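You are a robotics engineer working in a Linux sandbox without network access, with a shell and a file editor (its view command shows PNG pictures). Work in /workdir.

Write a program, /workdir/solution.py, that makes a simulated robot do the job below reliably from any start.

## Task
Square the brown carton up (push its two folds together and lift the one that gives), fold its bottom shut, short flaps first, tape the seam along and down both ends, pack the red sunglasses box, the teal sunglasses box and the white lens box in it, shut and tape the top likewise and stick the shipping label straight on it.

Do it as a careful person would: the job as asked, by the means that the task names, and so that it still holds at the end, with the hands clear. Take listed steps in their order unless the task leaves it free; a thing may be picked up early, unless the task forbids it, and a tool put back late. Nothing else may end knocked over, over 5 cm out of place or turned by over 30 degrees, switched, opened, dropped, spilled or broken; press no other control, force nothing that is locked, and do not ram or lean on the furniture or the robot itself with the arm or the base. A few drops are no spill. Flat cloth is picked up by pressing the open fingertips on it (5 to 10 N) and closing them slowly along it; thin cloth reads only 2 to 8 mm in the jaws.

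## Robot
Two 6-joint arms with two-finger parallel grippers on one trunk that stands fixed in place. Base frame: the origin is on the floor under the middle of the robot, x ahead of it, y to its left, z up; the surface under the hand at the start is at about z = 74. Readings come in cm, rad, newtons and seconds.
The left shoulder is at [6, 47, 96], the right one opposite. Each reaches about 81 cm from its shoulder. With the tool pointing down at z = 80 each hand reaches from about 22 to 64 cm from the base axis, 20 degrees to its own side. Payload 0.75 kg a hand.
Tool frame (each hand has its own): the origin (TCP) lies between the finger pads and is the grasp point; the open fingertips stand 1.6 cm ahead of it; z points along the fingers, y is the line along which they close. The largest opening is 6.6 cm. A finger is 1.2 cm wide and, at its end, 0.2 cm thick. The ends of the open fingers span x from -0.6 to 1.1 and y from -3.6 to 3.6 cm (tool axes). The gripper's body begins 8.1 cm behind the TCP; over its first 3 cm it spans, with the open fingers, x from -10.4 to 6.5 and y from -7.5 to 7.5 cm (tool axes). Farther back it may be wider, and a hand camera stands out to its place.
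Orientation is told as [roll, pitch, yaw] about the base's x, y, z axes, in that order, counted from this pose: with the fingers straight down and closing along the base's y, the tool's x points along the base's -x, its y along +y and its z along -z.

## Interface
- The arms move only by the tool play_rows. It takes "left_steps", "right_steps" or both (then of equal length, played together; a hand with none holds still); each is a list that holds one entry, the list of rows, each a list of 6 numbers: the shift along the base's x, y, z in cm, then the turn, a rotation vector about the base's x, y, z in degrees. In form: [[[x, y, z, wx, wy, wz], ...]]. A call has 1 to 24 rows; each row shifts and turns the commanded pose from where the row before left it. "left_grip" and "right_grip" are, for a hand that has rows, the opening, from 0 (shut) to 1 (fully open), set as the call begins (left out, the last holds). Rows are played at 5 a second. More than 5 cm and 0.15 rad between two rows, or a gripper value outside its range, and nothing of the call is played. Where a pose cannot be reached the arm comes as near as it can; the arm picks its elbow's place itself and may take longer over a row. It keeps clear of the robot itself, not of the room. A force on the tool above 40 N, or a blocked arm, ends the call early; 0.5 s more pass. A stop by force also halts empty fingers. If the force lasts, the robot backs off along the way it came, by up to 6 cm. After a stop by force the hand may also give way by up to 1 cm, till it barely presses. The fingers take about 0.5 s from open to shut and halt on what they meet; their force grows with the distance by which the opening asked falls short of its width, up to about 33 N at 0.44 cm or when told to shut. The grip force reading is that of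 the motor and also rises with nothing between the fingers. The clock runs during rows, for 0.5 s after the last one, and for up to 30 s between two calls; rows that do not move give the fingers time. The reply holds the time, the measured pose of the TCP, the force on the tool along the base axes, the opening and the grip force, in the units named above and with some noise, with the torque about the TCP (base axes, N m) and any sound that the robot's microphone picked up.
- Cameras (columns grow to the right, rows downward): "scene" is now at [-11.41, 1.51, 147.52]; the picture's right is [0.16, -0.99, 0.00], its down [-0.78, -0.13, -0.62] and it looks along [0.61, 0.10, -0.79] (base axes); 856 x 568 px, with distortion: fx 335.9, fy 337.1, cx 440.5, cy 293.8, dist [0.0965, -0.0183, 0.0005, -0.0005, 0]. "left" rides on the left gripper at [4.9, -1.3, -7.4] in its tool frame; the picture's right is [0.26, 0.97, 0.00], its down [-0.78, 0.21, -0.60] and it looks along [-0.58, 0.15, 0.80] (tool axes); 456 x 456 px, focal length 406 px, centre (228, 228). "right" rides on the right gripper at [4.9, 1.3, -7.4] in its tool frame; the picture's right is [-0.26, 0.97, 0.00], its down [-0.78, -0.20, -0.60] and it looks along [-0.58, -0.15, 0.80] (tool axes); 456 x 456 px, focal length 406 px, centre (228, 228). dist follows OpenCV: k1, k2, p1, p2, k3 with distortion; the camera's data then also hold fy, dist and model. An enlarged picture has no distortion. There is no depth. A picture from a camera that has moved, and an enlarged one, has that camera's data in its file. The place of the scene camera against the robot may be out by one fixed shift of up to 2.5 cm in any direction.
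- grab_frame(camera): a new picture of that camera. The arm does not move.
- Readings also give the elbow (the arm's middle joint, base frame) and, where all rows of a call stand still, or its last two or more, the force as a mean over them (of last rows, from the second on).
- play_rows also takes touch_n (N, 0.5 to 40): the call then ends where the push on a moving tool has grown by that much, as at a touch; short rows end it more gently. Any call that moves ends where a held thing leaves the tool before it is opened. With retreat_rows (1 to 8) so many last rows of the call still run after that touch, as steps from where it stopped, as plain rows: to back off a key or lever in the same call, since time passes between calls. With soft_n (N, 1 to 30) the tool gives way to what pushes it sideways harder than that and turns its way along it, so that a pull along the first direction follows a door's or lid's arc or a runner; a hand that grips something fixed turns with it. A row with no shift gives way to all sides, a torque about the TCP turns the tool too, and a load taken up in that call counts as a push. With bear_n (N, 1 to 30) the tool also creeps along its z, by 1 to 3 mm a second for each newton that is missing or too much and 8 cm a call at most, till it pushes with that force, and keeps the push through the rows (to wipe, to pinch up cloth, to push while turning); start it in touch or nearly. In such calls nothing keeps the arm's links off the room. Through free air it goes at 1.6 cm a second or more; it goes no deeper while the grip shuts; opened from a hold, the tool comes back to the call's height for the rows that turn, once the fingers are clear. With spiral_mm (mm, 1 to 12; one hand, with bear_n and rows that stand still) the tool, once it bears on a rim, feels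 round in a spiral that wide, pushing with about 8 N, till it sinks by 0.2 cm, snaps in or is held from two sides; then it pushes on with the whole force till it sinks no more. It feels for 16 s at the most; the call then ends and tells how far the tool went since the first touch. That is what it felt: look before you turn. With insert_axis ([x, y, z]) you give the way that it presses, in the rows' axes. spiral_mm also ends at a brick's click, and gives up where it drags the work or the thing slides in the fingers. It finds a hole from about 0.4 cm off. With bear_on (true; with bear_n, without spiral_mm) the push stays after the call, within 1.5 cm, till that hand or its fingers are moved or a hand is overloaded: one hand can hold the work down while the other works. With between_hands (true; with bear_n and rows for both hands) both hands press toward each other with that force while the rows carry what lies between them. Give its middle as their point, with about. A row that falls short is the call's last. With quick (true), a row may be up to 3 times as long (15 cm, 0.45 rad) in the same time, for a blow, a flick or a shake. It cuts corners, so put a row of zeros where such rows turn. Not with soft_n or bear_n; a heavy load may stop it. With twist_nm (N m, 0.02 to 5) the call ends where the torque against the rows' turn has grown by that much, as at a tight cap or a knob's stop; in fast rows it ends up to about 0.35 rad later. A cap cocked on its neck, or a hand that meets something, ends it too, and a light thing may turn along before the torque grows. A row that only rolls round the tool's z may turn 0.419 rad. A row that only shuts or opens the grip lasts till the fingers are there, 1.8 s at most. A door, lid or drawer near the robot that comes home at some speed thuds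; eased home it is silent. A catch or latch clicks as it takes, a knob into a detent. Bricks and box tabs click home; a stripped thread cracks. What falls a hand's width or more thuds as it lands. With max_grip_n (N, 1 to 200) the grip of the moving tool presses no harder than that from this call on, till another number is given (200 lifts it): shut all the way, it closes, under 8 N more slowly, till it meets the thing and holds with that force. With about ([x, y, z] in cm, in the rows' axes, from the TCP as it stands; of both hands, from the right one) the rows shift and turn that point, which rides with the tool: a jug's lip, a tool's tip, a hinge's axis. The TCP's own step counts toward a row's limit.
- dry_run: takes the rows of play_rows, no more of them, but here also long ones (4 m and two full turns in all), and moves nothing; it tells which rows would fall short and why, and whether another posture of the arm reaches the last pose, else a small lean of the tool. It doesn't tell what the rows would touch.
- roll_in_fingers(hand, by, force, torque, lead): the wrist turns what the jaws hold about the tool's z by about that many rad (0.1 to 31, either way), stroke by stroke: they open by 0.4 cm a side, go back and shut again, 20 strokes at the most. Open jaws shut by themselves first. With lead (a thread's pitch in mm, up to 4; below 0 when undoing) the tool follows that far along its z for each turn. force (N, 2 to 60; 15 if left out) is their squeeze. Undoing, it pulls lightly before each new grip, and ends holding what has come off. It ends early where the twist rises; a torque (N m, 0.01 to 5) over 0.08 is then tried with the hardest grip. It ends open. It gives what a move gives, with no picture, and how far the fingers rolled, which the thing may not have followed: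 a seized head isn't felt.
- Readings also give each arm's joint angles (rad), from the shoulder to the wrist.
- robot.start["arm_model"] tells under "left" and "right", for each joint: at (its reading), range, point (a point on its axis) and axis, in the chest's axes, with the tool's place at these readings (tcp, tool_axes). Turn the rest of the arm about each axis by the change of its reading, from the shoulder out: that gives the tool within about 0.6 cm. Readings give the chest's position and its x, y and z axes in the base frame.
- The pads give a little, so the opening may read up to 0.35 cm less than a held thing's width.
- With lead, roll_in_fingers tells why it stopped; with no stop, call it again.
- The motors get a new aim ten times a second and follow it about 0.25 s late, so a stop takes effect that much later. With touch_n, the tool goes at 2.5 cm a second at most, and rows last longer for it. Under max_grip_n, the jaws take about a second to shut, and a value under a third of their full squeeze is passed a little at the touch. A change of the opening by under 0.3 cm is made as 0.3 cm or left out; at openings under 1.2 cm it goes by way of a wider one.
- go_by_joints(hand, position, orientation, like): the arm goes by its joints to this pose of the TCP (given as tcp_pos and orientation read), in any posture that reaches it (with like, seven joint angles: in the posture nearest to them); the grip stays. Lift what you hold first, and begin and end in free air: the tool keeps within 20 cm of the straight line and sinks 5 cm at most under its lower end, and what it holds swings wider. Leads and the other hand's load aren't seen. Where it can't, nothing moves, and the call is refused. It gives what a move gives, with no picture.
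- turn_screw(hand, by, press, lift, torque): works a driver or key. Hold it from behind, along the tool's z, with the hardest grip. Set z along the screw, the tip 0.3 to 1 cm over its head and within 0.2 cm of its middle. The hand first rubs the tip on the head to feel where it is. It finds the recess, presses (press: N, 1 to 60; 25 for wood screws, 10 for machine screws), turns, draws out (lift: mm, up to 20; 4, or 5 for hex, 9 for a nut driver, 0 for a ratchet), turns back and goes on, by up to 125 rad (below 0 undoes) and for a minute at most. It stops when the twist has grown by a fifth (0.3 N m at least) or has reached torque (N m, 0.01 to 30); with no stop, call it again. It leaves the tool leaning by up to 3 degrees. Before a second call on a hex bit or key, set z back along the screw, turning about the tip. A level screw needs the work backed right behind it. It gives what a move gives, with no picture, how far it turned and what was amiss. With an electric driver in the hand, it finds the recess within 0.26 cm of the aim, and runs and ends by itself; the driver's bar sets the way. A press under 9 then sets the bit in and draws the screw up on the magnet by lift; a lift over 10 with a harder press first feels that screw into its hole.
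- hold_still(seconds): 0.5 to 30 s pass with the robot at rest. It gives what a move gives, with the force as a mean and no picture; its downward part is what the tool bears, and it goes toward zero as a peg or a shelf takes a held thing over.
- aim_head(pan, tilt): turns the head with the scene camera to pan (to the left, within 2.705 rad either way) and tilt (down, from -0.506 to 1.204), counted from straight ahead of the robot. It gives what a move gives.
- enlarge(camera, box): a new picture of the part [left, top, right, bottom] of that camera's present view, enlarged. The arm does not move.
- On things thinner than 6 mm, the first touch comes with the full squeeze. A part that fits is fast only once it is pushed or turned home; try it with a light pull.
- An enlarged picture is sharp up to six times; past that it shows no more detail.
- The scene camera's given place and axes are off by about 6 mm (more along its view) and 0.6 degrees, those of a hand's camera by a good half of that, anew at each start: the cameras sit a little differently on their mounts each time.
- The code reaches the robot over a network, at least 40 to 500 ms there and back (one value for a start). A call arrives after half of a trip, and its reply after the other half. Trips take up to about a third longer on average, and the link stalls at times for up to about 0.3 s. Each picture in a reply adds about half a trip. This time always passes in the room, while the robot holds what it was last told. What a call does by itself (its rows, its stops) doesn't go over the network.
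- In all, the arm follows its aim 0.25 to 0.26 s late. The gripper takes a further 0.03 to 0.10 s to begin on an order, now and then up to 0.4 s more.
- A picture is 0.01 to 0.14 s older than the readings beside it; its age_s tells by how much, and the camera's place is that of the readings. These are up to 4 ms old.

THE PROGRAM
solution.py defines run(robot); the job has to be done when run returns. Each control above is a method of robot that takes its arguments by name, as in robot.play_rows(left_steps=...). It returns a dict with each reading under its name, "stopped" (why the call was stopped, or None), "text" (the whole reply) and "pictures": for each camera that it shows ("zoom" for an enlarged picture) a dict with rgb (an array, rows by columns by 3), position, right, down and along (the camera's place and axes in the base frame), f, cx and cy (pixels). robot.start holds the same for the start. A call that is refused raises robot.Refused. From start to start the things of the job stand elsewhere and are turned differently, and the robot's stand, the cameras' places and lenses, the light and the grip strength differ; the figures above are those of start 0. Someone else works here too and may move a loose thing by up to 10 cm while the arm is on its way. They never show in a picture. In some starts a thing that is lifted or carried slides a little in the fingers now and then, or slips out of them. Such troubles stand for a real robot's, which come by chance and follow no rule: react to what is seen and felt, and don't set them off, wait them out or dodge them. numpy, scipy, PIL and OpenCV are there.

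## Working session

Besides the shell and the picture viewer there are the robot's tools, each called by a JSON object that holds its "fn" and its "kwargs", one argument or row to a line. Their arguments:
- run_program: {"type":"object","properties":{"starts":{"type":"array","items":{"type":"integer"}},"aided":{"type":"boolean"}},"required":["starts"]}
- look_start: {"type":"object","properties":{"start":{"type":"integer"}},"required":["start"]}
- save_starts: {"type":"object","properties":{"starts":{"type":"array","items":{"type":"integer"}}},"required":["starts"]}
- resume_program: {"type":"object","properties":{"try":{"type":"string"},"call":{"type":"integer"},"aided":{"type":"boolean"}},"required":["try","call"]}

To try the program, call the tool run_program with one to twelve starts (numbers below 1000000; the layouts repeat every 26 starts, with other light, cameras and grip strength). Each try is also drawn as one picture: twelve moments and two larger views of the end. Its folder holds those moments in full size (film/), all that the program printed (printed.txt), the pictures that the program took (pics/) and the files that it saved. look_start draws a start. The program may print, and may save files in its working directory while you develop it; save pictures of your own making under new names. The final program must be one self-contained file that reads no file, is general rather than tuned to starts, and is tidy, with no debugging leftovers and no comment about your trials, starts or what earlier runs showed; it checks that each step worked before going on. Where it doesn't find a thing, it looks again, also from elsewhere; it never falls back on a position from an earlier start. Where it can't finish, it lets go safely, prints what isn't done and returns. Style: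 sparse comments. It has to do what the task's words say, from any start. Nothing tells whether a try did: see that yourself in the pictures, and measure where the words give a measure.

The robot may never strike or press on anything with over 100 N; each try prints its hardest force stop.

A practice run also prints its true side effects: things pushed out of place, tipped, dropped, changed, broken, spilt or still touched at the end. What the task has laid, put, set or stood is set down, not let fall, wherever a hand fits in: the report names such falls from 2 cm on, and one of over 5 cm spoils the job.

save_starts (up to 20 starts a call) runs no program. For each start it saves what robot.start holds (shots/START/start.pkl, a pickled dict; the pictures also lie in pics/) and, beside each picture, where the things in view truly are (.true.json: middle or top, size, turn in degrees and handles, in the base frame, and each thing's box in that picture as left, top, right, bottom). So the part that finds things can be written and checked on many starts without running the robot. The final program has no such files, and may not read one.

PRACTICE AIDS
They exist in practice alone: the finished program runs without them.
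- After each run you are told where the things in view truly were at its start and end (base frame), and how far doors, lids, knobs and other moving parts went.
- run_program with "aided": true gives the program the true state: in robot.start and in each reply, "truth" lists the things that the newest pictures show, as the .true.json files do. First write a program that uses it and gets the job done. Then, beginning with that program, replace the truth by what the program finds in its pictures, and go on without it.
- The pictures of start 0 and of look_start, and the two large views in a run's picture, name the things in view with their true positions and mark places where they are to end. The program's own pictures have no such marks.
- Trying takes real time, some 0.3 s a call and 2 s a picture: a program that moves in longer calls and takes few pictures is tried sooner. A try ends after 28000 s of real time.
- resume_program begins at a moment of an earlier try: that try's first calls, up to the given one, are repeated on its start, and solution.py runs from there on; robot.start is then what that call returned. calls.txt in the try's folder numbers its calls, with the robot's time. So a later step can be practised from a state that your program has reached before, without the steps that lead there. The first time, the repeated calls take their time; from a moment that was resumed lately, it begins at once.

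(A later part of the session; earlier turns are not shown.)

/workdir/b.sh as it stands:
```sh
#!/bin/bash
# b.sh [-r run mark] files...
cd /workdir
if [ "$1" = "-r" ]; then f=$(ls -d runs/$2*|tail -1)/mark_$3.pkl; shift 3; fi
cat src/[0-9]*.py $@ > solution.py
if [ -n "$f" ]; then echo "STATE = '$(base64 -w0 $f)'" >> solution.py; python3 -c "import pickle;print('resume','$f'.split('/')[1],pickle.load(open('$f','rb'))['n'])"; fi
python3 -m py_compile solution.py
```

```bash
cd /workdir && cat src/60_tape.py src/70_label.py
```

```text
    # ------------------------------------------------------------ the tape

    def take_gun(self):
        rig = self.rig
        gun, options = self.items["gun"], []
        for twist in range(-12, 13, 4) if gun.roll == 0 else ():
            at = gun.at(*GUN_GRIP), turn(EZ, twist) @ gun.axes @ GUN_TAKEN
            options.append((abs(twist) / 25, [shifted(at, z * EZ) for z in (15, 9, 0)]))
        path = self.plan("right", options, self.around("gun"), 4.6)
        self.enter("right", path[1:], 4.6)
        if self.reach_down("right", path[2], 7) and norm(self.eye.hub_error(self.eye.zoom(gun.centre, 20), gun)) < 1.2:
            rig.settle("right", path[2][0])
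            rig.grip("right", 0, max_grip_n=200)
            note("gap gun", rig.gap("right"))
        if abs(rig.gap("right") - GUN_HANDLE[1]) > 0.7:
            rig.grip("right", 4.6)
            rig.nudge("right", 9 * EZ, speed=4)
            raise Trouble("the tape gun isn't where it was")
        self.gun_place = self.gun_place or (gun, rig.aim["right"])
        del self.items["gun"]
        rig.nudge("right", 15 * EZ, speed=4)
        middle, axes = gun_in_hand(GUN_HOLD)
        rig.load["right"] = np.c_[middle + GUN_BALLS[:, :3] @ axes.T, GUN_BALLS[:, 3]]

    def return_gun(self):
        rig, (gun, at) = self.rig, self.gun_place
        self.enter("right", [shifted(at, 15 * EZ), at])
        rig.move({"right": shifted(at, 6 * EZ)}, speed=4)
        rig.move({"right": at}, speed=2)
        self.eye.show("gun down", gun.centre, 16)
        rig.grip("right", 4.6)
        rig.load["right"], self.items["gun"] = np.zeros((0, 4)), gun
        rig.nudge("right", 10 * EZ, speed=4)

    def gun_astray(self):
        self.find_gun()
        gun, home = self.items["gun"], self.gun_place[0] if self.gun_place else self.items["gun"]
        return gun.roll != 0 or norm(gun.centre - home.centre) > 4.5 or abs(wrap(gun.yaw - home.yaw)) > 24

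    def fetch_gun(self):
        """Draws a fallen gun toward its place by the handle, and rolls it toward the side that it has to lie on."""
        rig, gun, blocks = self.rig, self.items["gun"], self.around("gun")
        home = self.gun_place[0] if self.gun_place else gun
        rolls = {0: [0], 90: [45], -90: [-45], 180: [255, 105]}[gun.roll]
        options = []
        for share, yaw, roll in product((1, 0.7, 0.4), range(-180, 181, 30), rolls):
            turning = wrap(home.yaw - gun.yaw) + yaw
            way = [resting_gun(gun.centre + t * share * (home.centre - gun.centre), gun.yaw + s * turning, gun.roll, gun.rise)
                   for t, s in ((0, 0), (0.35, 0.1), (0.7, 0.4), (0.9, 0.7), (1, 1))]
            rolled = [resting_gun(way[-1].centre, way[-1].yaw, r, gun.rise) for r in np.linspace(gun.roll, roll, 3)[1:]]
            room = min(distance(g.centre + GUN_BALLS[:, :3] @ g.axes.T, b).min() for g in way[2:] + rolled for b in blocks) - 3
            for x, lean, q, aside in product((-5.5, -9), range(-45, 46, 15), (1, -1), (0, -18, 18)) if abs(turning) < 200 else ():
                grasp = vec(x, -1.7, 0), gun.axes.T @ tool(sin(lean) * heading(gun.yaw) - cos(lean) * EZ, q * gun.axes[:, 2 if gun.rise else 1])
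                path = [gun.held(grasp, 9), gun.held(grasp)] + [g.held(grasp, 2.5) for g in way] + [g.held(grasp, 1) for g in rolled]
                path[:3] = [(p, turn(gun.axes[:, 0], aside) @ R) for p, R in path[:3]]
                cost = 3 * (1 - share) + abs(yaw) / (150 if gun.roll else 40) + max(0, 2 - room) + abs(lean - 10) / 60 - x / 8 + abs(aside) / 12
                options.append((cost, path + [backed(path[-1], 7)], (share, yaw, roll, x, lean, q, aside)))
        path, _ = self.plan("right", options, blocks, 5.0)
        self.done.append("fetch")
        self.enter("right", path, OPEN)
        if self.reach_down("right", path[1], 6):
            del self.items["gun"]
            rig.grip("right", 0, max_grip_n=200)
            note("gap gun", rig.gap("right"))
            if rig.gap("right") > 1:
                rig.move({"right": path[2:-1]}, speed=6, turning=20)
            rig.grip("right", OPEN)
        rig.move({"right": backed(rig.aim["right"], 8)}, speed=5)

    def hold_seam(self, stroke):
        """Presses both long flaps shut with the left fingers, near the end that is taped last."""
        rig, (way, across, _) = self.rig, stroke.axes.T
        gun = np.vstack([rig.balls("right", stroke.pose(x, 0, 1, stroke.TOP), 2.2) for x in (-13, -7, -2)])
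        options = []
        for lean, q, x in product((20, 30, 40, 50), (1, -1), (7, 8.5, 10)):
            R = tool(-cos(lean) * EZ - sin(lean) * way, q * across)
            options.append((lean / 60 + (x - 7) / 6, [tip(stroke.place(x, 0, z), R) for z in (9, 3, 0)]))
        hold = self.plan("left", options, self.around("carton"), OPEN, [gun])
        self.enter("left", hold, OPEN)
        rig.move({"left": hold[1]}, speed=5)
        rig.move({"left": shifted(hold[2], 0.5 * EZ)}, speed=3, gaps={"left": 4.0})
        rig.move({"left": shifted(hold[2], -2.2 * EZ)}, speed=3, gaps={"left": 3.0})

    def keep_track(self):
        """Follows the carton, whose flaps are shut now, if it has given way to a hand."""
        K = self.carton
        K.flaps = dict.fromkeys(FLAPS, 90.0)
        q = self.eye.carton_moved(K, 0.7)
        if q:
            self.carton = Carton(level(q, K.middle[2]), heading(q[2]), EZ, K.corner, K.flaps)
        return self.carton

    def beside(self, stroke):
        """The left hand's way to hold the carton down beside the seam."""
        rig, (way, across, _) = self.rig, stroke.axes.T
        gun = np.vstack([rig.balls("right", pose) for pose in stroke.path()[3:]])
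        options = []
        for lean, aside, q, x in product((20, 30, 40, 50), range(-30, 31, 15), (1, -1), (-3, 0, 3, 6)):
            R = tool(-cos(lean) * EZ + sin(lean) * across + sin(aside) * way, q * way)
            options.append((lean / 80 + abs(aside) / 60, [tip(stroke.place(x, -6.3, z), R) for z in (6.5, 0)]))
        return self.plan("left", options, self.around("carton"), 4.0, [gun])

    def lay_tape(self, stroke):
        """Rolls up one end, along the seam and down the other end. Weak jaws give way early, so they lean on the ends further."""
        rig, end = self.rig, stroke.END
        more = np.clip(0.13 * max(0, 29 - rig.state["right_gripper_force"]) * vec(1, 0.4) + 0.6 * self.bare, 0, (2.7, 1.4))
        self.hold_seam(stroke)
        stroke.lay_on(self.keep_track())
        beside = self.beside(stroke)
        path = stroke.path()
        self.enter("right", [shifted(path[0], vec(-10, -14, 0))] + path)
        rig.move({"right": path[0]}, speed=10)
        stroke.look()
        stroke.step(0, -6)
        stroke.go(-end - 2, stroke.DOWN, stroke.steepest())
        stroke.wall(1, more[0], -0.2, 1.2, 2.2, 3.2)
        stroke.follow(self.keep_track())
        stroke.go(-10.6, 2.3, stroke.TOP)
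        for x in (-10.8, -10.8, -11.3, -8, -5.5, -3):
            stroke.along(x)
        rig.move({"left": [shifted(rig.aim["left"], 4 * EZ), shifted(rig.aim["left"], 8 * EZ + 2 * stroke.axes[:, 0])]}, speed=6)
        self.enter("left", beside, 4.0)
        rig.move({"left": shifted(beside[1], -1.4 * EZ)}, speed=4)
        stroke.follow(self.keep_track())
        for x in (-3, 0, 3, 6, 9, 11, 11.5):
            stroke.along(x)
        stroke.step(0, 4.5)
        stroke.go(end + 1.8, 2, stroke.NEAR)
        stroke.go(end + 1.5, -2, stroke.NEAR)
        stroke.wall(-1, more[1], -1, stroke.DOWN)
        stroke.step(2.5, 0)
        stroke.step(0, 14)
        self.eye.show("taped", stroke.origin, 20)
        rig.nudge("left", 6 * EZ, speed=6)
        self.rest("left")
        rig.move({"right": [stroke.pose(x, 0, 9, rise) for x, rise in ((8, 45), (0, 70), (-12, 90))]}, speed=10, turning=20)

    def tape_seen(self, stroke):
        """Where there is tape: along the seam, down the near end and down the far end."""
        way, across, _ = stroke.axes.T
        view, end = self.eye.zoom(stroke.origin, 20), Carton.LONG + Carton.BOARD
        found = self.eye.tape_on(view, [stroke.place(x, 0, 0) for x in range(-11, 12, 2)] + [stroke.place(end, 0, -z) for z in (1, 3)], across)
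        if found.sum() > 6:
            view = self.peek("right", stroke.place(-end, 0, -2), unit(EZ - way), 24)
        found = np.r_[found, self.eye.tape_on(view, [stroke.place(-end, 0, -z) for z in (1, 3)], across) & (found.sum() > 6)]
        note("tape", found.astype(int))
        return found

    # ------------------------------------------------------------ moving the shut carton

    def clasp(self, steps, swings):
        """Takes the carton by its ends, between two finger pads, and carries it through the steps.

        Each gives the point between the pads, the carton's turn about the upright and the part of the hands' roll."""
        K, rig, ends = self.carton, self.rig, self.ends("short")
        axis = np.cross(EZ, K.b * np.sign(K.b[0]))

        def options(side):
            _, u, _ = K.hinge(*ends[side])
            for first, swing, q in product(range(-60, 16, 15), swings, (1, -1)):
                R = tool(sin(50) * u - cos(50) * EZ, q * (cos(50) * u + sin(50) * EZ))
                path = []
                for p, yaw, part in steps:
                    S = turn(EZ, yaw) @ turn(axis, first + part * swing) @ R
                    path.append(tip(p - 12.36 * turn(EZ, yaw) @ u + OPEN / 2 * q * S[:, 1], S))
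                cost = (swings[0] - swing) / 50 + abs(first + 0.4 * swings[0]) / 100
                ready = [shifted(path[0], 4 * EZ - 5.5 * u), shifted(path[0], -2.5 * u)]
                yield cost, ready + path + [shifted(path[-1], -4.5 * turn(EZ, yaw) @ u)], u, (first, swing, q)

        plan = self.pair(options, self.around("carton"), OPEN)
        paths, inward = ({s: plan[s][i] for s in SIDES} for i in (0, 1))
        self.approach(paths, OPEN)
        rig.move({s: paths[s][1] for s in SIDES}, speed=6)
        for s in SIDES:
            rig.settle(s, paths[s][1][0])
        spans = []
        while len(spans) < 3 or spans[-3] - spans[-1] > 0.5 or spans[-1] > 2.5:
            if len(spans) > 10:
                raise Trouble("the carton isn't between the hands")
            rig.move({s: shifted(rig.aim[s], (0.5 if spans else 1.5) * inward[s]) for s in SIDES}, speed=3)
            spans.append(sum((paths[s][2][0] - rig.pose(s)[0]) @ inward[s] for s in SIDES))
        lag = {s: rig.aim[s][0] - paths[s][2][0] for s in SIDES}
        for i, (_, yaw, _) in enumerate(steps[1:] + steps[-1:]):
            rig.move({s: shifted(paths[s][3 + i], turn(EZ, yaw) @ lag[s]) for s in SIDES}, speed=4, turning=15)
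            self.eye.show("clasp %d" % i, K.middle, 24)
        rig.move({s: shifted(rig.aim[s], 7 * EZ) for s in SIDES})

    def shift(self, goal):
        K = self.carton
        start, end, yaw = K.top - 3 * EZ, goal.top - 3 * EZ, wrap(goal.yaw - K.yaw, 180)
        self.clasp([(start, 0, 0), (start + 2.5 * EZ, 0, 0), (end + 2.5 * EZ, yaw, 0), (end, yaw, 0)], (0,))
        self.carton = Carton(goal.middle, heading(K.yaw + yaw), EZ, K.corner, K.flaps)

    def tip_over(self, place, yaw):
        """Lifts the carton by a top corner of each end and rolls it onto its side, where it then lies at about this place and turn."""
        K = self.carton
        twist, back = wrap(yaw - K.yaw, 180), K.b * np.sign(K.b[0])
        away = turn(EZ, twist) @ back
        axis, edge = np.cross(EZ, away), level(place, TABLE) - 9.6 * away
        start = K.top - 6.3 * back - 2.3 * EZ
        over = [edge + turn(axis, t - 90) @ (16.8 * away + 15.2 * EZ) for t in (32, 45, 60, 76, 90)]
        steps = [(start, 0, 0), (start + 4 * EZ, 0, 0.25), (level((start + over[0]) / 2, over[0][2] + 1.5), twist / 2, 0.6), (over[0] + 1.5 * EZ, twist, 1)]
        self.clasp(steps + [(p, twist, 1) for p in over[1:]], (75, 60, 45, 30))
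        self.carton = Carton.lying(edge + 13.6 * away, azimuth(away) - 90, 90, True)

    # ------------------------------------------------------------ the label

    def label_place(self, k):
        """On one of the long top flaps, along the seam."""
        K = self.carton
        goal = Item(K.top, K.yaw + 180 * (cos(K.yaw - SEAM) > 0), LABEL)
        goal.centre = K.top + 4.0 * k * goal.axes[:, 1]
        return goal

    def pressing(self, goal, others=None):
        options = []
        for lean, aside, q in product((10, 20, 30, 40), range(-30, 31, 15), (1, -1)):
            R = tool(-cos(lean) * EZ - sin(lean) * goal.axes[:, 0] + sin(aside) * goal.axes[:, 1], q * goal.axes[:, 1])
            options.append((abs(lean - 20) / 60 + abs(aside) / 20, [tip(goal.at(x, 0, z), R) for x, z in ((4, 7), (2.5, 0), (-4.5, 0))]))
        return self.plan("right", options, self.around("carton"), 4.0, others)

    def take_label(self, label, goal):
        """Pinches the label's free end and draws it off the feeder. Gives the hand's turn against the label."""
        rig = self.rig
        label = self.eye.sheet(self.peek("left", label.centre, far=26), label.centre, label.yaw) or label
        grip, way = level(label.at(-4.3, 0, 0), LABEL_HEIGHT), label.axes[:, 0]
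        options = []
        for aside, q, dip in product((0, -15, 15, -30, 30), (1, -1), (18, 25)):
            hold = tool(heading(aside), q * EZ)
            R = label.axes @ turn(EY, dip) @ hold
            path = [tip(grip - back * way + up * EZ, R) for back, up in ((5, 8), (4, 0), (0, 0), (4, 3), (8, 10))]
            path += [tip(goal.at(-4.4, 0, z), goal.axes @ turn(EY, 30) @ hold) for z in (14, 0)]
            options.append((abs(aside) / 30 + dip / 50, path, hold, (aside, q, dip)))
        path, hold, _ = self.plan("left", options, self.around("carton"), 3.0)
        self.enter("left", path, 3.5)
        rig.move({"left": path[1]}, speed=6)
        rig.settle("left", path[1][0])
        rig.nudge("left", 4 * way, speed=4)
        rig.settle("left", path[2][0])
        rig.grip("left", 0, max_grip_n=200)
        self.eye.show("pinched", grip, 9)
        rig.move({"left": path[3:5]}, speed=3)
        return hold

    def lay_label(self, goal, hold):
        """Lets the label's far end down first, and holds that while the finger comes off the glue."""
        rig, way = self.rig, goal.axes[:, 0]

        def held(droop):
            return tip(goal.at(5.6 - 10 * cos(droop), 0, 10 * sin(droop)), goal.axes @ turn(EY, 30) @ hold)

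        press = self.pressing(goal, [arm_balls("left", *held(8), 3.0)] * 2 + [arm_balls("left", *REST["left"])])
        self.approach({"left": [shifted(held(45), 6 * EZ), held(5)]}, None)
        rig.move({"left": shifted(held(45), 2.5 * EZ)}, speed=4)
        rig.settle("left", held(45)[0] + 2.5 * EZ)
        lag = level(rig.aim["left"][0] - held(45)[0], 0)
        rig.move({"left": [shifted(held(t), lag) for t in (45, 32, 20, 10)]}, speed=2.5)
        self.enter("right", press, 4.0)
        rig.move({"right": shifted(press[1], 2 * EZ)}, speed=5)
        rig.touch("right", -4 * EZ)
        rig.nudge("right", -1.6 * EZ, speed=3)
        self.eye.show("pressed", goal.centre, 10)
        rig.grip("left", 1.5)
        rig.nudge("left", -4.5 * way, speed=2)
        self.eye.show("left", goal.centre, 10)
        rig.nudge("left", -3 * way + 6 * EZ, speed=6)
        rig.nudge("right", 7 * EZ, speed=6)

    def rub_label(self, label):
        rig, press = self.rig, self.pressing(label)
        self.approach({"right": press}, 4.0)
        rig.move({"right": tip(label.at(4.5, 0, 2), press[1][1])}, speed=6)
        rig.touch("right", -4 * EZ)
        depth = rig.tip("right")[2] - label.centre[2] - 1.5
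        rig.move({"right": [tip(label.at(x, 0, depth + z), press[1][1]) for x in np.linspace(4.5, -4.5, 5) for z in (3.5, 0, 0, 3.5)]}, speed=4)
        rig.nudge("right", 5 * EZ)
```

```bash
cd /workdir
./b.sh dev/log.py && rm -rf /tmp/src_102 && cp -r src /tmp/src_102
```

```text
(no output)
```

{"fn": "run_program", "kwargs": {
  "starts": [1,3,5,6,8,9,10,11,12,28,30,33],
  "aided": true
}}

```text
start 1: the program ran to its end; ended at 1293 s after 636 calls; force stops 0; side effects: none; picture: runs/102_start1/film.png
truly, at the start (base frame, cm): brown carton middle [34.7, -12.3, 74.2], turned -76.0 degrees; red sunglasses box middle [41.1, 8.3, 76.1], turned 13.0 degrees; brown carton inside top [30.4, -13.4, 82.8], turned -76.0 degrees; teal sunglasses box middle [43.6, 19.9, 76.1], turned 9.0 degrees; white lens box middle [59.5, 5.6, 76.0], turned -164.0 degrees; shipping label middle [58.3, 22.5, 81.5], turned -93.0 degrees; brown carton left wall middle [33.9, -8.9, 74.9], turned to 2.0 degrees (shut 90.0, open 0.0); brown carton left bottom flap middle [25.2, -11.1, 74.9], turned to 0.0 degrees (shut 90.0, open 0.0); brown carton front bottom flap middle [25.6, -14.6, 74.2], turned to 0.0 degrees (shut 90.0, open 0.0); brown carton left top flap middle [42.6, -6.7, 74.9], turned to 0.0 degrees (shut 90.0, open 0.0); brown carton back wall middle [39.0, -28.7, 75.2], turned to 178.0 degrees (shut 90.0, open 0.0); brown carton back bottom flap middle [29.9, -31.1, 75.2], turned to 0.0 degrees (shut 90.0, open 0.0); brown carton front top flap middle [43.8, -10.0, 74.2], turned to 0.0 degrees (shut 90.0, open 0.0); brown carton back top flap middle [48.1, -26.4, 75.2], turned to 0.0 degrees (shut 90.0, open 0.0); label feeder middle [60.9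, 22.4, 77.7], turned -93.0 degrees
truly, at the end (base frame, cm): brown carton middle [30.3, -20.3, 87.6], turned -40.0 degrees; red sunglasses box middle [55.6, 36.3, 76.1], turned 2.0 degrees; brown carton inside top [35.9, -13.7, 92.1], turned -40.0 degrees; teal sunglasses box middle [34.4, 37.3, 76.1], turned -2.0 degrees; white lens box middle [34.3, 27.7, 76.0], turned 172.0 degrees; shipping label middle [58.3, 22.5, 81.5], turned -93.0 degrees; brown carton left bottom flap middle [29.9, -8.7, 92.5], turned to 87.2 degrees (shut 90.0, open 0.0); brown carton left wall middle [26.6, -5.9, 87.6], turned to 89.5 degrees (shut 90.0, open 0.0); brown carton front bottom flap middle [32.2, -18.1, 95.9], turned to 42.3 degrees (shut 90.0, open 0.0); brown carton back bottom flap middle [40.0, -9.0, 96.3], turned to 33.4 degrees (shut 90.0, open 0.0); brown carton left top flap middle [26.5, -5.8, 78.7], turned to -1.3 degrees (shut 90.0, open 0.0); brown carton back wall middle [41.6, -7.1, 87.6], turned to 90.5 degrees (shut 90.0, open 0.0); brown carton right bottom flap middle [42.0, -18.8, 92.6], turned to 86.3 degrees (shut 90.0, open 0.0); brown carton front top flap middle [30.3, -20.3, 78.3], turned to 0.8 degrees (shut 90.0, open 0.0); brown carton back top flap middle [41.5, -7.2, 78.3], turned to 1.5 degrees (shut 90.0, open 0.0); brown carton right wall middle [45.3, -21.6, 87.6], turned to 89.5 degrees (shut 90.0, open 0.0)
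truly, parts that move: brown carton left wall turns from 90 (shut) to 0 (open) degrees: 2 at the start, 2 to 135 on the way, 89.5 at the end; brown carton left bottom flap turns from 90 (shut) to 0 (open) degrees: 0 at the start, -15.7 to 125.7 on the way, 87.2 at the end; brown carton front bottom flap turns from 90 (shut) to 0 (open) degrees: 0 at the start, -1.4 to 73.8 on the way, 42.3 at the end; brown carton left top flap turns from 90 (shut) to 0 (open) degrees: 0 at the start, -1.4 to 0.2 on the way, -1.3 at the end; brown carton back wall turns from 90 (shut) to 0 (open) degrees: 178 at the start, 45 to 178 on the way, 90.5 at the end; brown carton back bottom flap turns from 90 (shut) to 0 (open) degrees: 0 at the start, -13.5 to 72.9 on the way, 33.4 at the end; brown carton front top flap turns from 90 (shut) to 0 (open) degrees: 0 at the start, -2.2 to 2.4 on the way, 0.8 at the end; brown carton back top flap turns from 90 (shut) to 0 (open) degrees: 0 at the start, -2.5 to 7 on the way, 1.5 at the end
shut: a pose is out of reach
shut: the fingers have missed a flap
shut: a pose is out of reach
FAILED fold the bottom shut it doesn't come right
cpu 57

start 3: the program ran to its end; ended at 1844 s after 1020 calls; force stops 0; side effects: none; picture: runs/102_start3/film.png
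truly, at the start (base frame, cm): brown carton middle [36.1, -19.7, 74.2], turned -96.0 degrees; red sunglasses box middle [41.6, 1.4, 76.1], turned -11.0 degrees; brown carton inside top [31.7, -19.2, 82.8], turned -96.0 degrees; teal sunglasses box middle [32.8, 22.2, 76.1], turned 84.0 degrees; white lens box middle [60.5, -5.2, 76.0], turned 81.0 degrees; shipping label middle [50.1, 18.3, 81.5], turned -101.0 degrees; brown carton left wall middle [36.5, -16.2, 74.9], turned to 2.0 degrees (shut 90.0, open 0.0); brown carton left top flap middle [45.4, -17.2, 74.9], turned to 0.0 degrees (shut 90.0, open 0.0); brown carton left bottom flap middle [27.6, -15.2, 74.9], turned to 0.0 degrees (shut 90.0, open 0.0); brown carton front top flap middle [45.4, -20.7, 74.2], turned to 0.0 degrees (shut 90.0, open 0.0); brown carton front bottom flap middle [26.8, -18.6, 74.2], turned to 0.0 degrees (shut 90.0, open 0.0); brown carton back wall middle [34.2, -36.6, 75.2], turned to 178.0 degrees (shut 90.0, open 0.0); brown carton back top flap middle [43.6, -37.6, 75.2], turned to 0.0 degrees (shut 90.0, open 0.0); brown carton back bottom flap middle [24.9, -35.5, 75.2], turned to 0.0 degrees (shut 90.0, open 0.0); label feeder middle [52.7, 17.8, 77.7], turned -101.0 degrees; carton leaflet middle [76.3, -23.7, 87.3], turned -88.0 degrees
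truly, at the end (base frame, cm): brown carton middle [32.1, -22.5, 87.6], turned -36.0 degrees; red sunglasses box middle [53.8, 31.2, 76.1], turned 2.0 degrees; brown carton inside top [37.2, -15.5, 92.1], turned -36.0 degrees; teal sunglasses box middle [29.5, 27.7, 76.1], turned 83.0 degrees; white lens box middle [39.5, 31.5, 76.0], turned 93.0 degrees; shipping label middle [50.1, 18.3, 81.5], turned -101.0 degrees; red tape gun middle [48.7, -55.1, 76.9], turned 0.0 degrees; brown carton right wall middle [47.3, -22.8, 87.6], turned to 87.9 degrees (shut 90.0, open 0.0); brown carton front top flap middle [32.2, -22.4, 78.3], turned to 1.3 degrees (shut 90.0, open 0.0); brown carton right bottom flap middle [43.9, -20.1, 92.3], turned to 89.7 degrees (shut 90.0, open 0.0); brown carton front bottom flap middle [34.7, -19.0, 92.8], turned to 88.2 degrees (shut 90.0, open 0.0)
truly, parts that move: brown carton left wall turns from 90 (shut) to 0 (open) degrees: 2 at the start, 2 to 129.3 on the way, 87.9 at the end; brown carton left top flap turns from 90 (shut) to 0 (open) degrees: 0 at the start, -1.3 to 0 on the way, -0.3 at the end; brown carton left bottom flap turns from 90 (shut) to 0 (open) degrees: 0 at the start, -14.6 to 126.4 on the way, 89.7 at the end; brown carton front top flap turns from 90 (shut) to 0 (open) degrees: 0 at the start, -4.4 to 3.5 on the way, 1.3 at the end; brown carton front bottom flap turns from 90 (shut) to 0 (open) degrees: 0 at the start, -1.4 to 90.3 on the way, 88.2 at the end; brown carton back wall turns from 90 (shut) to 0 (open) degrees: 178 at the start, 50.7 to 178 on the way, 92.1 at the end; brown carton back top flap turns from 90 (shut) to 0 (open) degrees: 0 at the start, -0.8 to 5.8 on the way, 0.7 at the end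; brown carton back bottom flap turns from 90 (shut) to 0 (open) degrees: 0 at the start, -12.8 to 90.3 on the way, 88.1 at the end
prepare: the teal box isn't where it was
tape: stopped in row 11 (right hand): the held thing left the tool; the commanded pose is now the measured one
tape: the roller has left the top
tape: the roller has left the top
FAILED tape the bottom it doesn't come right
cpu 84

start 5: the program ran to its end; ended at 2828 s after 1291 calls; force stops 0; side effects: none; picture: runs/102_start5/film.png
truly, at the start (base frame, cm): brown carton middle [49.9, -6.0, 74.2], turned -90.0 degrees; red sunglasses box middle [38.6, 12.4, 76.1], turned -156.0 degrees; brown carton inside top [45.4, -6.0, 82.8], turned -90.0 degrees; teal sunglasses box middle [40.8, 28.2, 76.1], turned 39.0 degrees; white lens box middle [66.0, 11.1, 76.0], turned -141.0 degrees; shipping label middle [65.9, 24.0, 81.5], turned -90.0 degrees; brown carton left bottom flap middle [40.9, -2.5, 74.9], turned to 0.0 degrees (shut 90.0, open 0.0); brown carton front bottom flap middle [40.5, -6.0, 74.2], turned to 0.0 degrees (shut 90.0, open 0.0); brown carton left wall middle [49.9, -2.5, 74.9], turned to 2.0 degrees (shut 90.0, open 0.0); brown carton back bottom flap middle [40.5, -23.0, 75.2], turned to 0.0 degrees (shut 90.0, open 0.0); brown carton right bottom flap middle [40.9, -26.5, 74.5], turned to -0.0 degrees (shut 90.0, open 0.0); label feeder middle [68.5, 24.0, 77.7], turned -90.0 degrees; brown carton back wall middle [49.9, -23.0, 75.2], turned to 178.0 degrees (shut 90.0, open 0.0); brown carton left top flap middle [58.9, -2.5, 74.9], turned to 0.0 degrees (shut 90.0, open 0.0); brown carton front top flap middle [59.3, -6.0, 74.2], turned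 to 0.0 degrees (shut 90.0, open 0.0); brown carton back top flap middle [59.3, -23.0, 75.2], turned to 0.0 degrees (shut 90.0, open 0.0)
truly, at the end (base frame, cm): brown carton middle [45.8, -9.1, 79.2], turned -44.0 degrees; shipping label middle [37.0, -17.3, 84.5], turned -134.0 degrees; brown carton back top flap middle [36.7, -18.4, 84.3], turned to 90.2 degrees (shut 90.0, open 0.0); brown carton back wall middle [33.7, -21.5, 79.2], turned to 89.7 degrees (shut 90.0, open 0.0); red tape gun middle [52.5, -45.6, 76.9], turned 20.0 degrees; brown carton right top flap middle [45.4, -20.7, 83.9], turned to 89.9 degrees (shut 90.0, open 0.0)
truly, parts that move: brown carton left bottom flap turns from 90 (shut) to 0 (open) degrees: 0 at the start, -14.2 to 127.1 on the way, 89.7 at the end; brown carton front bottom flap turns from 90 (shut) to 0 (open) degrees: 0 at the start, -1.4 to 90.3 on the way, 90 at the end; brown carton left wall turns from 90 (shut) to 0 (open) degrees: 2 at the start, 2 to 129.9 on the way, 90.3 at the end; brown carton back bottom flap turns from 90 (shut) to 0 (open) degrees: 0 at the start, -13.7 to 90.3 on the way, 90 at the end; brown carton right bottom flap turns from 90 (shut) to 0 (open) degrees: -0 at the start, -2.7 to 133.1 on the way, 89.7 at the end; brown carton back wall turns from 90 (shut) to 0 (open) degrees: 178 at the start, 50.1 to 178 on the way, 89.7 at the end; brown carton left top flap turns from 90 (shut) to 0 (open) degrees: 0 at the start, -3.3 to 124.6 on the way, 89.9 at the end; brown carton front top flap turns from 90 (shut) to 0 (open) degrees: 0 at the start, -5.3 to 90.3 on the way, 90.2 at the end
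tape: stopped in row 1 (right hand): the arm was blocked (hand on something outside); the commanded pose is now the measured one
tape: the seam runs out of reach
DONE []
cpu 89

start 6: the program ran to its end; ended at 2282 s after 1141 calls; force stops 0; side effects: none; picture: runs/102_start6/film.png
truly, at the start (base frame, cm): red sunglasses box middle [35.3, 15.3, 76.1], turned -17.0 degrees; brown carton inside top [29.2, -7.0, 82.8], turned -94.0 degrees; teal sunglasses box middle [34.1, 31.2, 76.1], turned 171.0 degrees; white lens box middle [56.8, 9.3, 76.0], turned 125.0 degrees; shipping label middle [56.7, 26.7, 81.5], turned -102.0 degrees; brown carton left wall middle [33.9, -3.8, 74.9], turned to 2.0 degrees (shut 90.0, open 0.0); brown carton left top flap middle [42.9, -4.4, 74.9], turned to 0.0 degrees (shut 90.0, open 0.0); brown carton front top flap middle [43.0, -8.0, 74.2], turned to 0.0 degrees (shut 90.0, open 0.0); brown carton left bottom flap middle [25.0, -3.2, 74.9], turned to 0.0 degrees (shut 90.0, open 0.0); brown carton front bottom flap middle [24.3, -6.7, 74.2], turned to 0.0 degrees (shut 90.0, open 0.0); brown carton back wall middle [32.5, -24.3, 75.2], turned to 178.0 degrees (shut 90.0, open 0.0); brown carton back top flap middle [41.9, -24.9, 75.2], turned to 0.0 degrees (shut 90.0, open 0.0); brown carton back bottom flap middle [23.2, -23.6, 75.2], turned to 0.0 degrees (shut 90.0, open 0.0); label feeder middle [59.2, 26.2, 77.7], turned -102.0 degrees; carton leaflet middle [75.2, -10.9, 87.3], turned -84.0 degrees
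truly, at the end (base frame, cm): brown carton middle [44.1, -8.5, 79.2], turned -48.0 degrees; shipping label middle [34.4, -17.4, 84.5], turned -139.0 degrees; red tape gun middle [52.0, -43.2, 76.9], turned 16.0 degrees; brown carton back top flap middle [34.6, -17.5, 84.3], turned to 90.1 degrees (shut 90.0, open 0.0); brown carton right top flap middle [43.0, -20.3, 83.9], turned to 89.9 degrees (shut 90.0, open 0.0); brown carton back wall middle [31.4, -20.4, 79.2], turned to 90.7 degrees (shut 90.0, open 0.0); brown carton right wall middle [46.0, -23.5, 79.2], turned to 89.3 degrees (shut 90.0, open 0.0)
truly, parts that move: brown carton left wall turns from 90 (shut) to 0 (open) degrees: 2 at the start, 2 to 131.7 on the way, 89.3 at the end; brown carton left top flap turns from 90 (shut) to 0 (open) degrees: 0 at the start, -4.7 to 124.7 on the way, 89.9 at the end; brown carton front top flap turns from 90 (shut) to 0 (open) degrees: 0 at the start, -3.7 to 90.3 on the way, 90.2 at the end; brown carton left bottom flap turns from 90 (shut) to 0 (open) degrees: 0 at the start, -14.7 to 135.5 on the way, 89.7 at the end; brown carton front bottom flap turns from 90 (shut) to 0 (open) degrees: 0 at the start, 0 to 90.3 on the way, 90 at the end; brown carton back wall turns from 90 (shut) to 0 (open) degrees: 178 at the start, 48.3 to 178 on the way, 90.7 at the end; brown carton back top flap turns from 90 (shut) to 0 (open) degrees: 0 at the start, -2.1 to 90.3 on the way, 90.1 at the end; brown carton back bottom flap turns from 90 (shut) to 0 (open) degrees: 0 at the start, -14.2 to 90.3 on the way, 90 at the end
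fill: the white box isn't where it was
DONE []
cpu 87

start 8: the program crashed; ended at 238 s after 100 calls; force stops 0; side effects: none; picture: runs/102_start8/film.png
truly, at the start (base frame, cm): brown carton middle [34.6, -18.1, 74.2], turned -81.0 degrees; red sunglasses box middle [54.0, 15.4, 76.1], turned 93.0 degrees; brown carton inside top [30.2, -18.8, 82.8], turned -81.0 degrees; teal sunglasses box middle [35.2, 6.8, 76.1], turned -70.0 degrees; white lens box middle [50.8, 1.2, 76.0], turned -177.0 degrees; shipping label middle [63.0, 13.2, 81.5], turned -93.0 degrees; brown carton back top flap middle [46.6, -33.3, 75.2], turned to 0.0 degrees (shut 90.0, open 0.0); brown carton back wall middle [37.3, -34.8, 75.2], turned to 178.0 degrees (shut 90.0, open 0.0); brown carton front top flap middle [43.8, -16.5, 74.2], turned to 0.0 degrees (shut 90.0, open 0.0); brown carton left top flap middle [42.9, -13.1, 74.9], turned to 0.0 degrees (shut 90.0, open 0.0); brown carton left wall middle [34.0, -14.6, 74.9], turned to 2.0 degrees (shut 90.0, open 0.0); brown carton back bottom flap middle [28.1, -36.3, 75.2], turned to 0.0 degrees (shut 90.0, open 0.0); brown carton front bottom flap middle [25.3, -19.6, 74.2], turned to 0.0 degrees (shut 90.0, open 0.0); brown carton left bottom flap middle [25.1, -16.0, 74.9], turned to 0.0 degrees (shut 90.0, open 0.0); carton leaflet middle [77.4, -37.8, 87.3], turned -91.0 degrees; red tape gun middle [46.5, -63.6, 76.9], turned 18.0 degrees
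truly, at the end (base frame, cm): brown carton middle [34.6, -18.1, 74.2], turned -81.0 degrees; red sunglasses box middle [53.5, 15.5, 76.1], turned 100.0 degrees; brown carton inside top [30.2, -18.8, 82.8], turned -81.0 degrees; teal sunglasses box middle [35.2, 6.8, 76.1], turned -70.0 degrees; white lens box middle [50.8, 1.2, 76.0], turned -177.0 degrees; shipping label middle [63.0, 13.2, 81.5], turned -93.0 degrees; label feeder middle [65.6, 13.1, 77.7], turned -93.0 degrees; brown carton left top flap middle [42.9, -13.1, 74.9], turned to 0.0 degrees (shut 90.0, open 0.0); brown carton front top flap middle [43.8, -16.5, 74.2], turned to 0.0 degrees (shut 90.0, open 0.0); brown carton back bottom flap middle [28.1, -36.3, 75.2], turned to 0.0 degrees (shut 90.0, open 0.0); brown carton left wall middle [34.0, -14.6, 74.9], turned to 2.0 degrees (shut 90.0, open 0.0); brown carton back wall middle [37.3, -34.8, 75.2], turned to 178.0 degrees (shut 90.0, open 0.0); red tape gun middle [46.5, -63.6, 76.9], turned 18.0 degrees; brown carton back top flap middle [46.6, -33.3, 75.2], turned to 0.0 degrees (shut 90.0, open 0.0); brown carton left bottom flap middle [25.1, -16.0, 74.9], turned to 0.0 degrees (shut 90.0, open 0.0)
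truly, parts that move: brown carton back top flap turns from 90 (shut) to 0 (open) degrees: 0 at the start, 0 to 0 on the way, 0 at the end; brown carton back wall turns from 90 (shut) to 0 (open) degrees: 178 at the start, 178 to 178 on the way, 178 at the end; brown carton front top flap turns from 90 (shut) to 0 (open) degrees: 0 at the start, 0 to 0 on the way, 0 at the end; brown carton left top flap turns from 90 (shut) to 0 (open) degrees: 0 at the start, 0 to 0 on the way, 0 at the end; brown carton left wall turns from 90 (shut) to 0 (open) degrees: 2 at the start, 2 to 2 on the way, 2 at the end; brown carton back bottom flap turns from 90 (shut) to 0 (open) degrees: 0 at the start, 0 to 0 on the way, 0 at the end; brown carton front bottom flap turns from 90 (shut) to 0 (open) degrees: 0 at the start, 0 to 0 on the way, 0 at the end; brown carton left bottom flap turns from 90 (shut) to 0 (open) degrees: 0 at the start, 0 to 0 on the way, 0 at the end
prepare: stopped in row 5 (left hand): the held thing left the tool; the commanded pose is now the measured one
Traceback (most recent call last):
  File "solution.py", line 2406, in persist
    if step():
       ~~~~^^
  File "solution.py", line 2267, in prepare
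    if self.make_room(goal):
       ~~~~~~~~~~~~~~^^^^^^
  File "solution.py", line 1561, in make_room
    self.park(name, zones)
    ~~~~~~~~~^^^^^^^^^^^^^
  File "solution.py", line 1482, in park
    self.take(name, side, grasp)
    ~~~~~~~~~^^^^^^^^^^^^^^^^^^^
  File "solution.py", line 1423, in take
    rig.nudge(side, 8 * EZ, speed=10)
    ~~~~~~~~~^^^^^^^^^^^^^^^^^^^^^^^^
  File "solution.py", line 333, in nudge
    return self.move({side: shifted(self.aim[side], d)}, **options)
           ~~~~~~~~~^^^^^^^^^^^^^^^^^^^^^^^^^^^^^^^^^^^^^^^^^^^^^^^
  File "solution.py", line 325, in move
    raise mishap(stop) if stop else Short("a pose is out of reach")
<run_path>.Slipped: stopped in row 5 (left hand): the held thing left the tool; the commanded pose is now the measured one

During handling of the above exception, another exception occurred:

Traceback (most recent call last):
  File "solution.py", line 2526, in run
    j.persist(step, rounds)
    ~~~~~~~~~^^^^^^^^^^^^^^
  File "solution.py", line 2414, in persist
    self.let_go()
    ~~~~~~~~~~~^^
  File "solution.py", line 2389, in let_go
    self.put_back(side)
    ~~~~~~~~~~~~~^^^^^^
  File "solution.py", line 2396, in put_back
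    return self.return_gun()
           ~~~~~~~~~~~~~~~^^
  File "solution.py", line 1945, in return_gun
    rig, (gun, at) = self.rig, self.gun_place
         ^^^^^^^^^
TypeError: cannot unpack non-iterable NoneType object

start 9: the program ran to its end; ended at 2498 s after 1154 calls; force stops 0; side effects: none; picture: runs/102_start9/film.png
truly, at the start (base frame, cm): brown carton middle [32.8, -13.4, 74.2], turned -91.0 degrees; red sunglasses box middle [34.0, 13.1, 76.1], turned 162.0 degrees; brown carton inside top [28.3, -13.4, 82.8], turned -91.0 degrees; teal sunglasses box middle [34.0, 27.5, 76.1], turned -138.0 degrees; white lens box middle [53.1, 3.5, 76.0], turned 58.0 degrees; shipping label middle [59.8, 19.1, 81.5], turned -89.0 degrees; brown carton left wall middle [32.8, -9.9, 74.9], turned to 2.0 degrees (shut 90.0, open 0.0); brown carton left bottom flap middle [23.8, -9.8, 74.9], turned to 0.0 degrees (shut 90.0, open 0.0); brown carton left top flap middle [41.8, -10.0, 74.9], turned to 0.0 degrees (shut 90.0, open 0.0); brown carton front bottom flap middle [23.4, -13.3, 74.2], turned to 0.0 degrees (shut 90.0, open 0.0); brown carton front top flap middle [42.2, -13.5, 74.2], turned to 0.0 degrees (shut 90.0, open 0.0); brown carton back wall middle [32.6, -30.4, 75.2], turned to 178.0 degrees (shut 90.0, open 0.0); brown carton back bottom flap middle [23.2, -30.3, 75.2], turned to 0.0 degrees (shut 90.0, open 0.0); brown carton back top flap middle [42.0, -30.5, 75.2], turned to 0.0 degrees (shut 90.0, open 0.0); label feeder middle [62.4, 19.2, 77.7], turned -89.0 degrees
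truly, at the end (base frame, cm): brown carton middle [43.6, -7.5, 79.2], turned -42.0 degrees; shipping label middle [34.9, -16.9, 84.5], turned -132.0 degrees; red tape gun middle [49.9, -49.6, 76.9], turned 15.0 degrees; brown carton back top flap middle [35.0, -17.3, 84.3], turned to 90.2 degrees (shut 90.0, open 0.0); brown carton back wall middle [32.1, -20.5, 79.2], turned to 90.6 degrees (shut 90.0, open 0.0); brown carton right top flap middle [43.7, -19.3, 83.9], turned to 89.9 degrees (shut 90.0, open 0.0)
truly, parts that move: brown carton left wall turns from 90 (shut) to 0 (open) degrees: 2 at the start, 2 to 131.7 on the way, 89.4 at the end; brown carton left bottom flap turns from 90 (shut) to 0 (open) degrees: 0 at the start, -14.3 to 126.2 on the way, 89.7 at the end; brown carton left top flap turns from 90 (shut) to 0 (open) degrees: 0 at the start, -3 to 124.6 on the way, 89.9 at the end; brown carton front bottom flap turns from 90 (shut) to 0 (open) degrees: 0 at the start, 0 to 90.3 on the way, 90 at the end; brown carton front top flap turns from 90 (shut) to 0 (open) degrees: 0 at the start, -4.2 to 90.3 on the way, 90.2 at the end; brown carton back wall turns from 90 (shut) to 0 (open) degrees: 178 at the start, 48.3 to 178 on the way, 90.6 at the end; brown carton back bottom flap turns from 90 (shut) to 0 (open) degrees: 0 at the start, -14.1 to 90.3 on the way, 90 at the end; brown carton back top flap turns from 90 (shut) to 0 (open) degrees: 0 at the start, -2.4 to 90.3 on the way, 90.2 at the end
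tape: the seam runs out of reach
DONE []
cpu 86

start 10: the program ran to its end; ended at 699 s after 405 calls; force stops 0; side effects: none; picture: runs/102_start10/film.png
truly, at the start (base frame, cm): brown carton middle [41.5, -16.8, 74.2], turned -64.0 degrees; red sunglasses box middle [39.6, 10.4, 76.1], turned 24.0 degrees; brown carton inside top [37.5, -18.7, 82.8], turned -64.0 degrees; teal sunglasses box middle [40.3, 24.4, 76.1], turned 176.0 degrees; white lens box middle [60.5, 2.2, 76.0], turned 22.0 degrees; shipping label middle [62.9, 14.1, 81.5], turned -83.0 degrees; brown carton left wall middle [40.0, -13.6, 74.9], turned to 2.0 degrees (shut 90.0, open 0.0); brown carton left bottom flap middle [31.9, -17.5, 74.9], turned to 0.0 degrees (shut 90.0, open 0.0); brown carton front bottom flap middle [33.1, -20.9, 74.2], turned to 0.0 degrees (shut 90.0, open 0.0); brown carton left top flap middle [48.1, -9.7, 74.9], turned to 0.0 degrees (shut 90.0, open 0.0); brown carton front top flap middle [50.0, -12.7, 74.2], turned to 0.0 degrees (shut 90.0, open 0.0); brown carton back wall middle [48.9, -32.1, 75.2], turned to 178.0 degrees (shut 90.0, open 0.0); brown carton back bottom flap middle [40.5, -36.1, 75.2], turned to 0.0 degrees (shut 90.0, open 0.0); brown carton back top flap middle [57.4, -28.0, 75.2], turned to 0.0 degrees (shut 90.0, open 0.0); label feeder middle [65.5, 14.4, 77.7], turned -83.0 degrees; red tape gun middle [49.2, -54.6, 76.9], turned 16.0 degrees
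truly, at the end (base frame, cm): brown carton middle [41.1, -12.5, 74.2], turned -63.0 degrees; red sunglasses box middle [43.2, 23.4, 76.1], turned 0.0 degrees; brown carton inside top [37.1, -14.5, 82.8], turned -63.0 degrees; teal sunglasses box middle [35.8, 32.3, 76.1], turned -180.0 degrees; white lens box middle [54.5, 31.9, 76.0], turned 0.0 degrees; shipping label middle [62.9, 14.1, 81.5], turned -83.0 degrees; brown carton left wall middle [39.5, -9.4, 74.9], turned to 2.0 degrees (shut 90.0, open 0.0); red tape gun middle [49.1, -55.0, 76.9], turned 18.0 degrees; brown carton left bottom flap middle [31.4, -13.4, 74.9], turned to 0.0 degrees (shut 90.0, open 0.0); brown carton right bottom flap middle [42.2, -34.9, 74.5], turned to -0.0 degrees (shut 90.0, open 0.0); brown carton left top flap middle [47.5, -5.3, 74.9], turned to 0.1 degrees (shut 90.0, open 0.0); brown carton back wall middle [48.7, -27.7, 75.2], turned to 178.0 degrees (shut 90.0, open 0.0); brown carton front bottom flap middle [32.7, -16.7, 74.2], turned to 0.0 degrees (shut 90.0, open 0.0); brown carton back bottom flap middle [40.3, -31.9, 75.2], turned to 0.0 degrees (shut 90.0, open 0.0); brown carton front top flap middle [49.4, -8.3, 74.2], turned to 0.0 degrees (shut 90.0, open 0.0); brown carton back top flap middle [57.0, -23.5, 75.2], turned to 0.0 degrees (shut 90.0, open 0.0)
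truly, parts that move: brown carton left wall turns from 90 (shut) to 0 (open) degrees: 2 at the start, 2 to 2 on the way, 2 at the end; brown carton left bottom flap turns from 90 (shut) to 0 (open) degrees: 0 at the start, 0 to 0 on the way, 0 at the end; brown carton front bottom flap turns from 90 (shut) to 0 (open) degrees: 0 at the start, 0 to 0 on the way, 0 at the end; brown carton left top flap turns from 90 (shut) to 0 (open) degrees: 0 at the start, 0 to 0.1 on the way, 0.1 at the end; brown carton front top flap turns from 90 (shut) to 0 (open) degrees: 0 at the start, 0 to 0 on the way, 0 at the end; brown carton back wall turns from 90 (shut) to 0 (open) degrees: 178 at the start, 178 to 178 on the way, 178 at the end; brown carton back bottom flap turns from 90 (shut) to 0 (open) degrees: 0 at the start, 0 to 0 on the way, 0 at the end; brown carton back top flap turns from 90 (shut) to 0 (open) degrees: 0 at the start, 0 to 0 on the way, 0 at the end
prepare: the white box isn't where it was
stand: no table beside the carton
stand: no table beside the carton
stand: no table beside the carton
stand: no table beside the carton
stand: no table beside the carton
stand: no table beside the carton
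stand: no table beside the carton
FAILED square the carton up no table beside the carton
cpu 44

start 11: the program ran to its end; ended at 2350 s after 1072 calls; force stops 0; side effects: none; picture: runs/102_start11/film.png
truly, at the start (base frame, cm): brown carton middle [52.0, -16.3, 74.2], turned -96.0 degrees; red sunglasses box middle [36.3, 0.8, 76.1], turned 5.0 degrees; brown carton inside top [47.6, -15.8, 82.8], turned -96.0 degrees; teal sunglasses box middle [33.9, 21.5, 76.1], turned 29.0 degrees; white lens box middle [53.4, 3.0, 76.0], turned -3.0 degrees; shipping label middle [60.9, 14.0, 81.5], turned -90.0 degrees; brown carton left bottom flap middle [43.4, -11.9, 74.9], turned to 0.0 degrees (shut 90.0, open 0.0); brown carton front bottom flap middle [42.7, -15.3, 74.2], turned to 0.0 degrees (shut 90.0, open 0.0); brown carton back bottom flap middle [40.9, -32.2, 75.2], turned to 0.0 degrees (shut 90.0, open 0.0); brown carton left wall middle [52.4, -12.8, 74.9], turned to 2.0 degrees (shut 90.0, open 0.0); brown carton back wall middle [50.2, -33.2, 75.2], turned to 178.0 degrees (shut 90.0, open 0.0); brown carton left top flap middle [61.3, -13.8, 74.9], turned to 0.0 degrees (shut 90.0, open 0.0); brown carton front top flap middle [61.4, -17.3, 74.2], turned to 0.0 degrees (shut 90.0, open 0.0); brown carton back top flap middle [59.6, -34.2, 75.2], turned to 0.0 degrees (shut 90.0, open 0.0)
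truly, at the end (base frame, cm): brown carton middle [43.3, -6.5, 79.2], turned -35.0 degrees; shipping label middle [36.0, -16.0, 84.5], turned -126.0 degrees; red tape gun middle [48.2, -57.0, 76.9], turned 9.0 degrees; brown carton back wall middle [33.3, -20.6, 79.2], turned to 90.0 degrees (shut 90.0, open 0.0); brown carton back top flap middle [35.8, -17.1, 84.3], turned to 90.1 degrees (shut 90.0, open 0.0); brown carton right top flap middle [44.7, -18.1, 83.9], turned to 89.9 degrees (shut 90.0, open 0.0)
truly, parts that move: brown carton left bottom flap turns from 90 (shut) to 0 (open) degrees: 0 at the start, -15.6 to 125.5 on the way, 89.7 at the end; brown carton front bottom flap turns from 90 (shut) to 0 (open) degrees: 0 at the start, -1.8 to 90.3 on the way, 90 at the end; brown carton back bottom flap turns from 90 (shut) to 0 (open) degrees: 0 at the start, -11.9 to 90.3 on the way, 90 at the end; brown carton left wall turns from 90 (shut) to 0 (open) degrees: 2 at the start, 2 to 131.1 on the way, 90 at the end; brown carton back wall turns from 90 (shut) to 0 (open) degrees: 178 at the start, 48.9 to 178 on the way, 90 at the end; brown carton left top flap turns from 90 (shut) to 0 (open) degrees: 0 at the start, -3 to 124.7 on the way, 89.9 at the end; brown carton front top flap turns from 90 (shut) to 0 (open) degrees: 0 at the start, -5.6 to 90.3 on the way, 90.2 at the end; brown carton back top flap turns from 90 (shut) to 0 (open) degrees: 0 at the start, -1.5 to 90.3 on the way, 90.1 at the end
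DONE []
cpu 80

start 12: the program ran to its end; ended at 3057 s after 1390 calls; force stops 0; side effects: none; picture: runs/102_start12/film.png
truly, at the start (base frame, cm): red sunglasses box middle [52.6, -5.2, 76.1], turned 14.0 degrees; brown carton inside top [38.6, -27.5, 82.8], turned -78.0 degrees; teal sunglasses box middle [33.4, 7.8, 76.1], turned -60.0 degrees; white lens box middle [45.9, 10.3, 76.0], turned 35.0 degrees; shipping label middle [62.6, 12.6, 81.5], turned -87.0 degrees; brown carton left wall middle [42.2, -23.2, 74.9], turned to 2.0 degrees (shut 90.0, open 0.0); brown carton left bottom flap middle [33.4, -25.0, 74.9], turned to 0.0 degrees (shut 90.0, open 0.0); brown carton front bottom flap middle [33.8, -28.6, 74.2], turned to 0.0 degrees (shut 90.0, open 0.0); brown carton left top flap middle [51.0, -21.3, 74.9], turned to 0.0 degrees (shut 90.0, open 0.0); brown carton front top flap middle [52.1, -24.6, 74.2], turned to 0.0 degrees (shut 90.0, open 0.0); brown carton back wall middle [46.5, -43.2, 75.2], turned to 178.0 degrees (shut 90.0, open 0.0); brown carton back bottom flap middle [37.3, -45.2, 75.2], turned to 0.0 degrees (shut 90.0, open 0.0); brown carton back top flap middle [55.7, -41.3, 75.2], turned to 0.0 degrees (shut 90.0, open 0.0)
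truly, at the end (base frame, cm): brown carton middle [43.0, -8.5, 79.2], turned -40.0 degrees; shipping label middle [34.7, -17.9, 84.5], turned -129.0 degrees; brown carton back top flap middle [34.6, -18.5, 84.3], turned to 90.1 degrees (shut 90.0, open 0.0); brown carton back wall middle [31.8, -21.8, 79.2], turned to 90.3 degrees (shut 90.0, open 0.0); brown carton right top flap middle [43.4, -20.3, 83.9], turned to 89.9 degrees (shut 90.0, open 0.0); red tape gun middle [53.8, -60.3, 76.9], turned -3.0 degrees
truly, parts that move: brown carton left wall turns from 90 (shut) to 0 (open) degrees: 2 at the start, 2 to 130.5 on the way, 89.7 at the end; brown carton left bottom flap turns from 90 (shut) to 0 (open) degrees: 0 at the start, -14.2 to 126 on the way, 89.7 at the end; brown carton front bottom flap turns from 90 (shut) to 0 (open) degrees: 0 at the start, -0.1 to 90.3 on the way, 90 at the end; brown carton left top flap turns from 90 (shut) to 0 (open) degrees: 0 at the start, -3.2 to 124.5 on the way, 89.9 at the end; brown carton front top flap turns from 90 (shut) to 0 (open) degrees: 0 at the start, -5.4 to 90.3 on the way, 90.2 at the end; brown carton back wall turns from 90 (shut) to 0 (open) degrees: 178 at the start, 49.5 to 178 on the way, 90.3 at the end; brown carton back bottom flap turns from 90 (shut) to 0 (open) degrees: 0 at the start, -16.9 to 90.3 on the way, 90 at the end; brown carton back top flap turns from 90 (shut) to 0 (open) degrees: 0 at the start, -3.8 to 90.3 on the way, 90.1 at the end
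fill: the red box isn't where it was
DONE []
cpu 109

start 28: the program ran to its end; ended at 2056 s after 1058 calls; force stops 0; side effects: none; picture: runs/102_start28/film.png
truly, at the start (base frame, cm): red sunglasses box middle [45.2, 10.1, 76.1], turned 15.0 degrees; brown carton inside top [47.2, -18.4, 82.8], turned -101.0 degrees; teal sunglasses box middle [38.7, 22.8, 76.1], turned 147.0 degrees; white lens box middle [49.7, -1.1, 76.0], turned 169.0 degrees; shipping label middle [64.7, 10.0, 81.5], turned -74.0 degrees; brown carton back wall middle [48.4, -35.9, 75.2], turned to 178.0 degrees (shut 90.0, open 0.0); brown carton back bottom flap middle [39.2, -34.2, 75.2], turned to 0.0 degrees (shut 90.0, open 0.0); brown carton right bottom flap middle [38.9, -37.7, 74.5], turned to -0.0 degrees (shut 90.0, open 0.0); brown carton front bottom flap middle [42.4, -17.5, 74.2], turned to 0.0 degrees (shut 90.0, open 0.0); brown carton back top flap middle [57.6, -37.7, 75.2], turned to 0.0 degrees (shut 90.0, open 0.0); brown carton left wall middle [52.2, -15.8, 74.9], turned to 2.0 degrees (shut 90.0, open 0.0); brown carton left bottom flap middle [43.4, -14.1, 74.9], turned to 0.0 degrees (shut 90.0, open 0.0); brown carton front top flap middle [60.8, -21.0, 74.2], turned to 0.0 degrees (shut 90.0, open 0.0); brown carton left top flap middle [61.1, -17.5, 74.9], turned to 0.0 degrees (shut 90.0, open 0.0); red tape gun middle [47.7, -55.5, 76.9], turned 5.0 degrees; carton leaflet middle [79.6, -33.8, 87.3], turned -94.0 degrees
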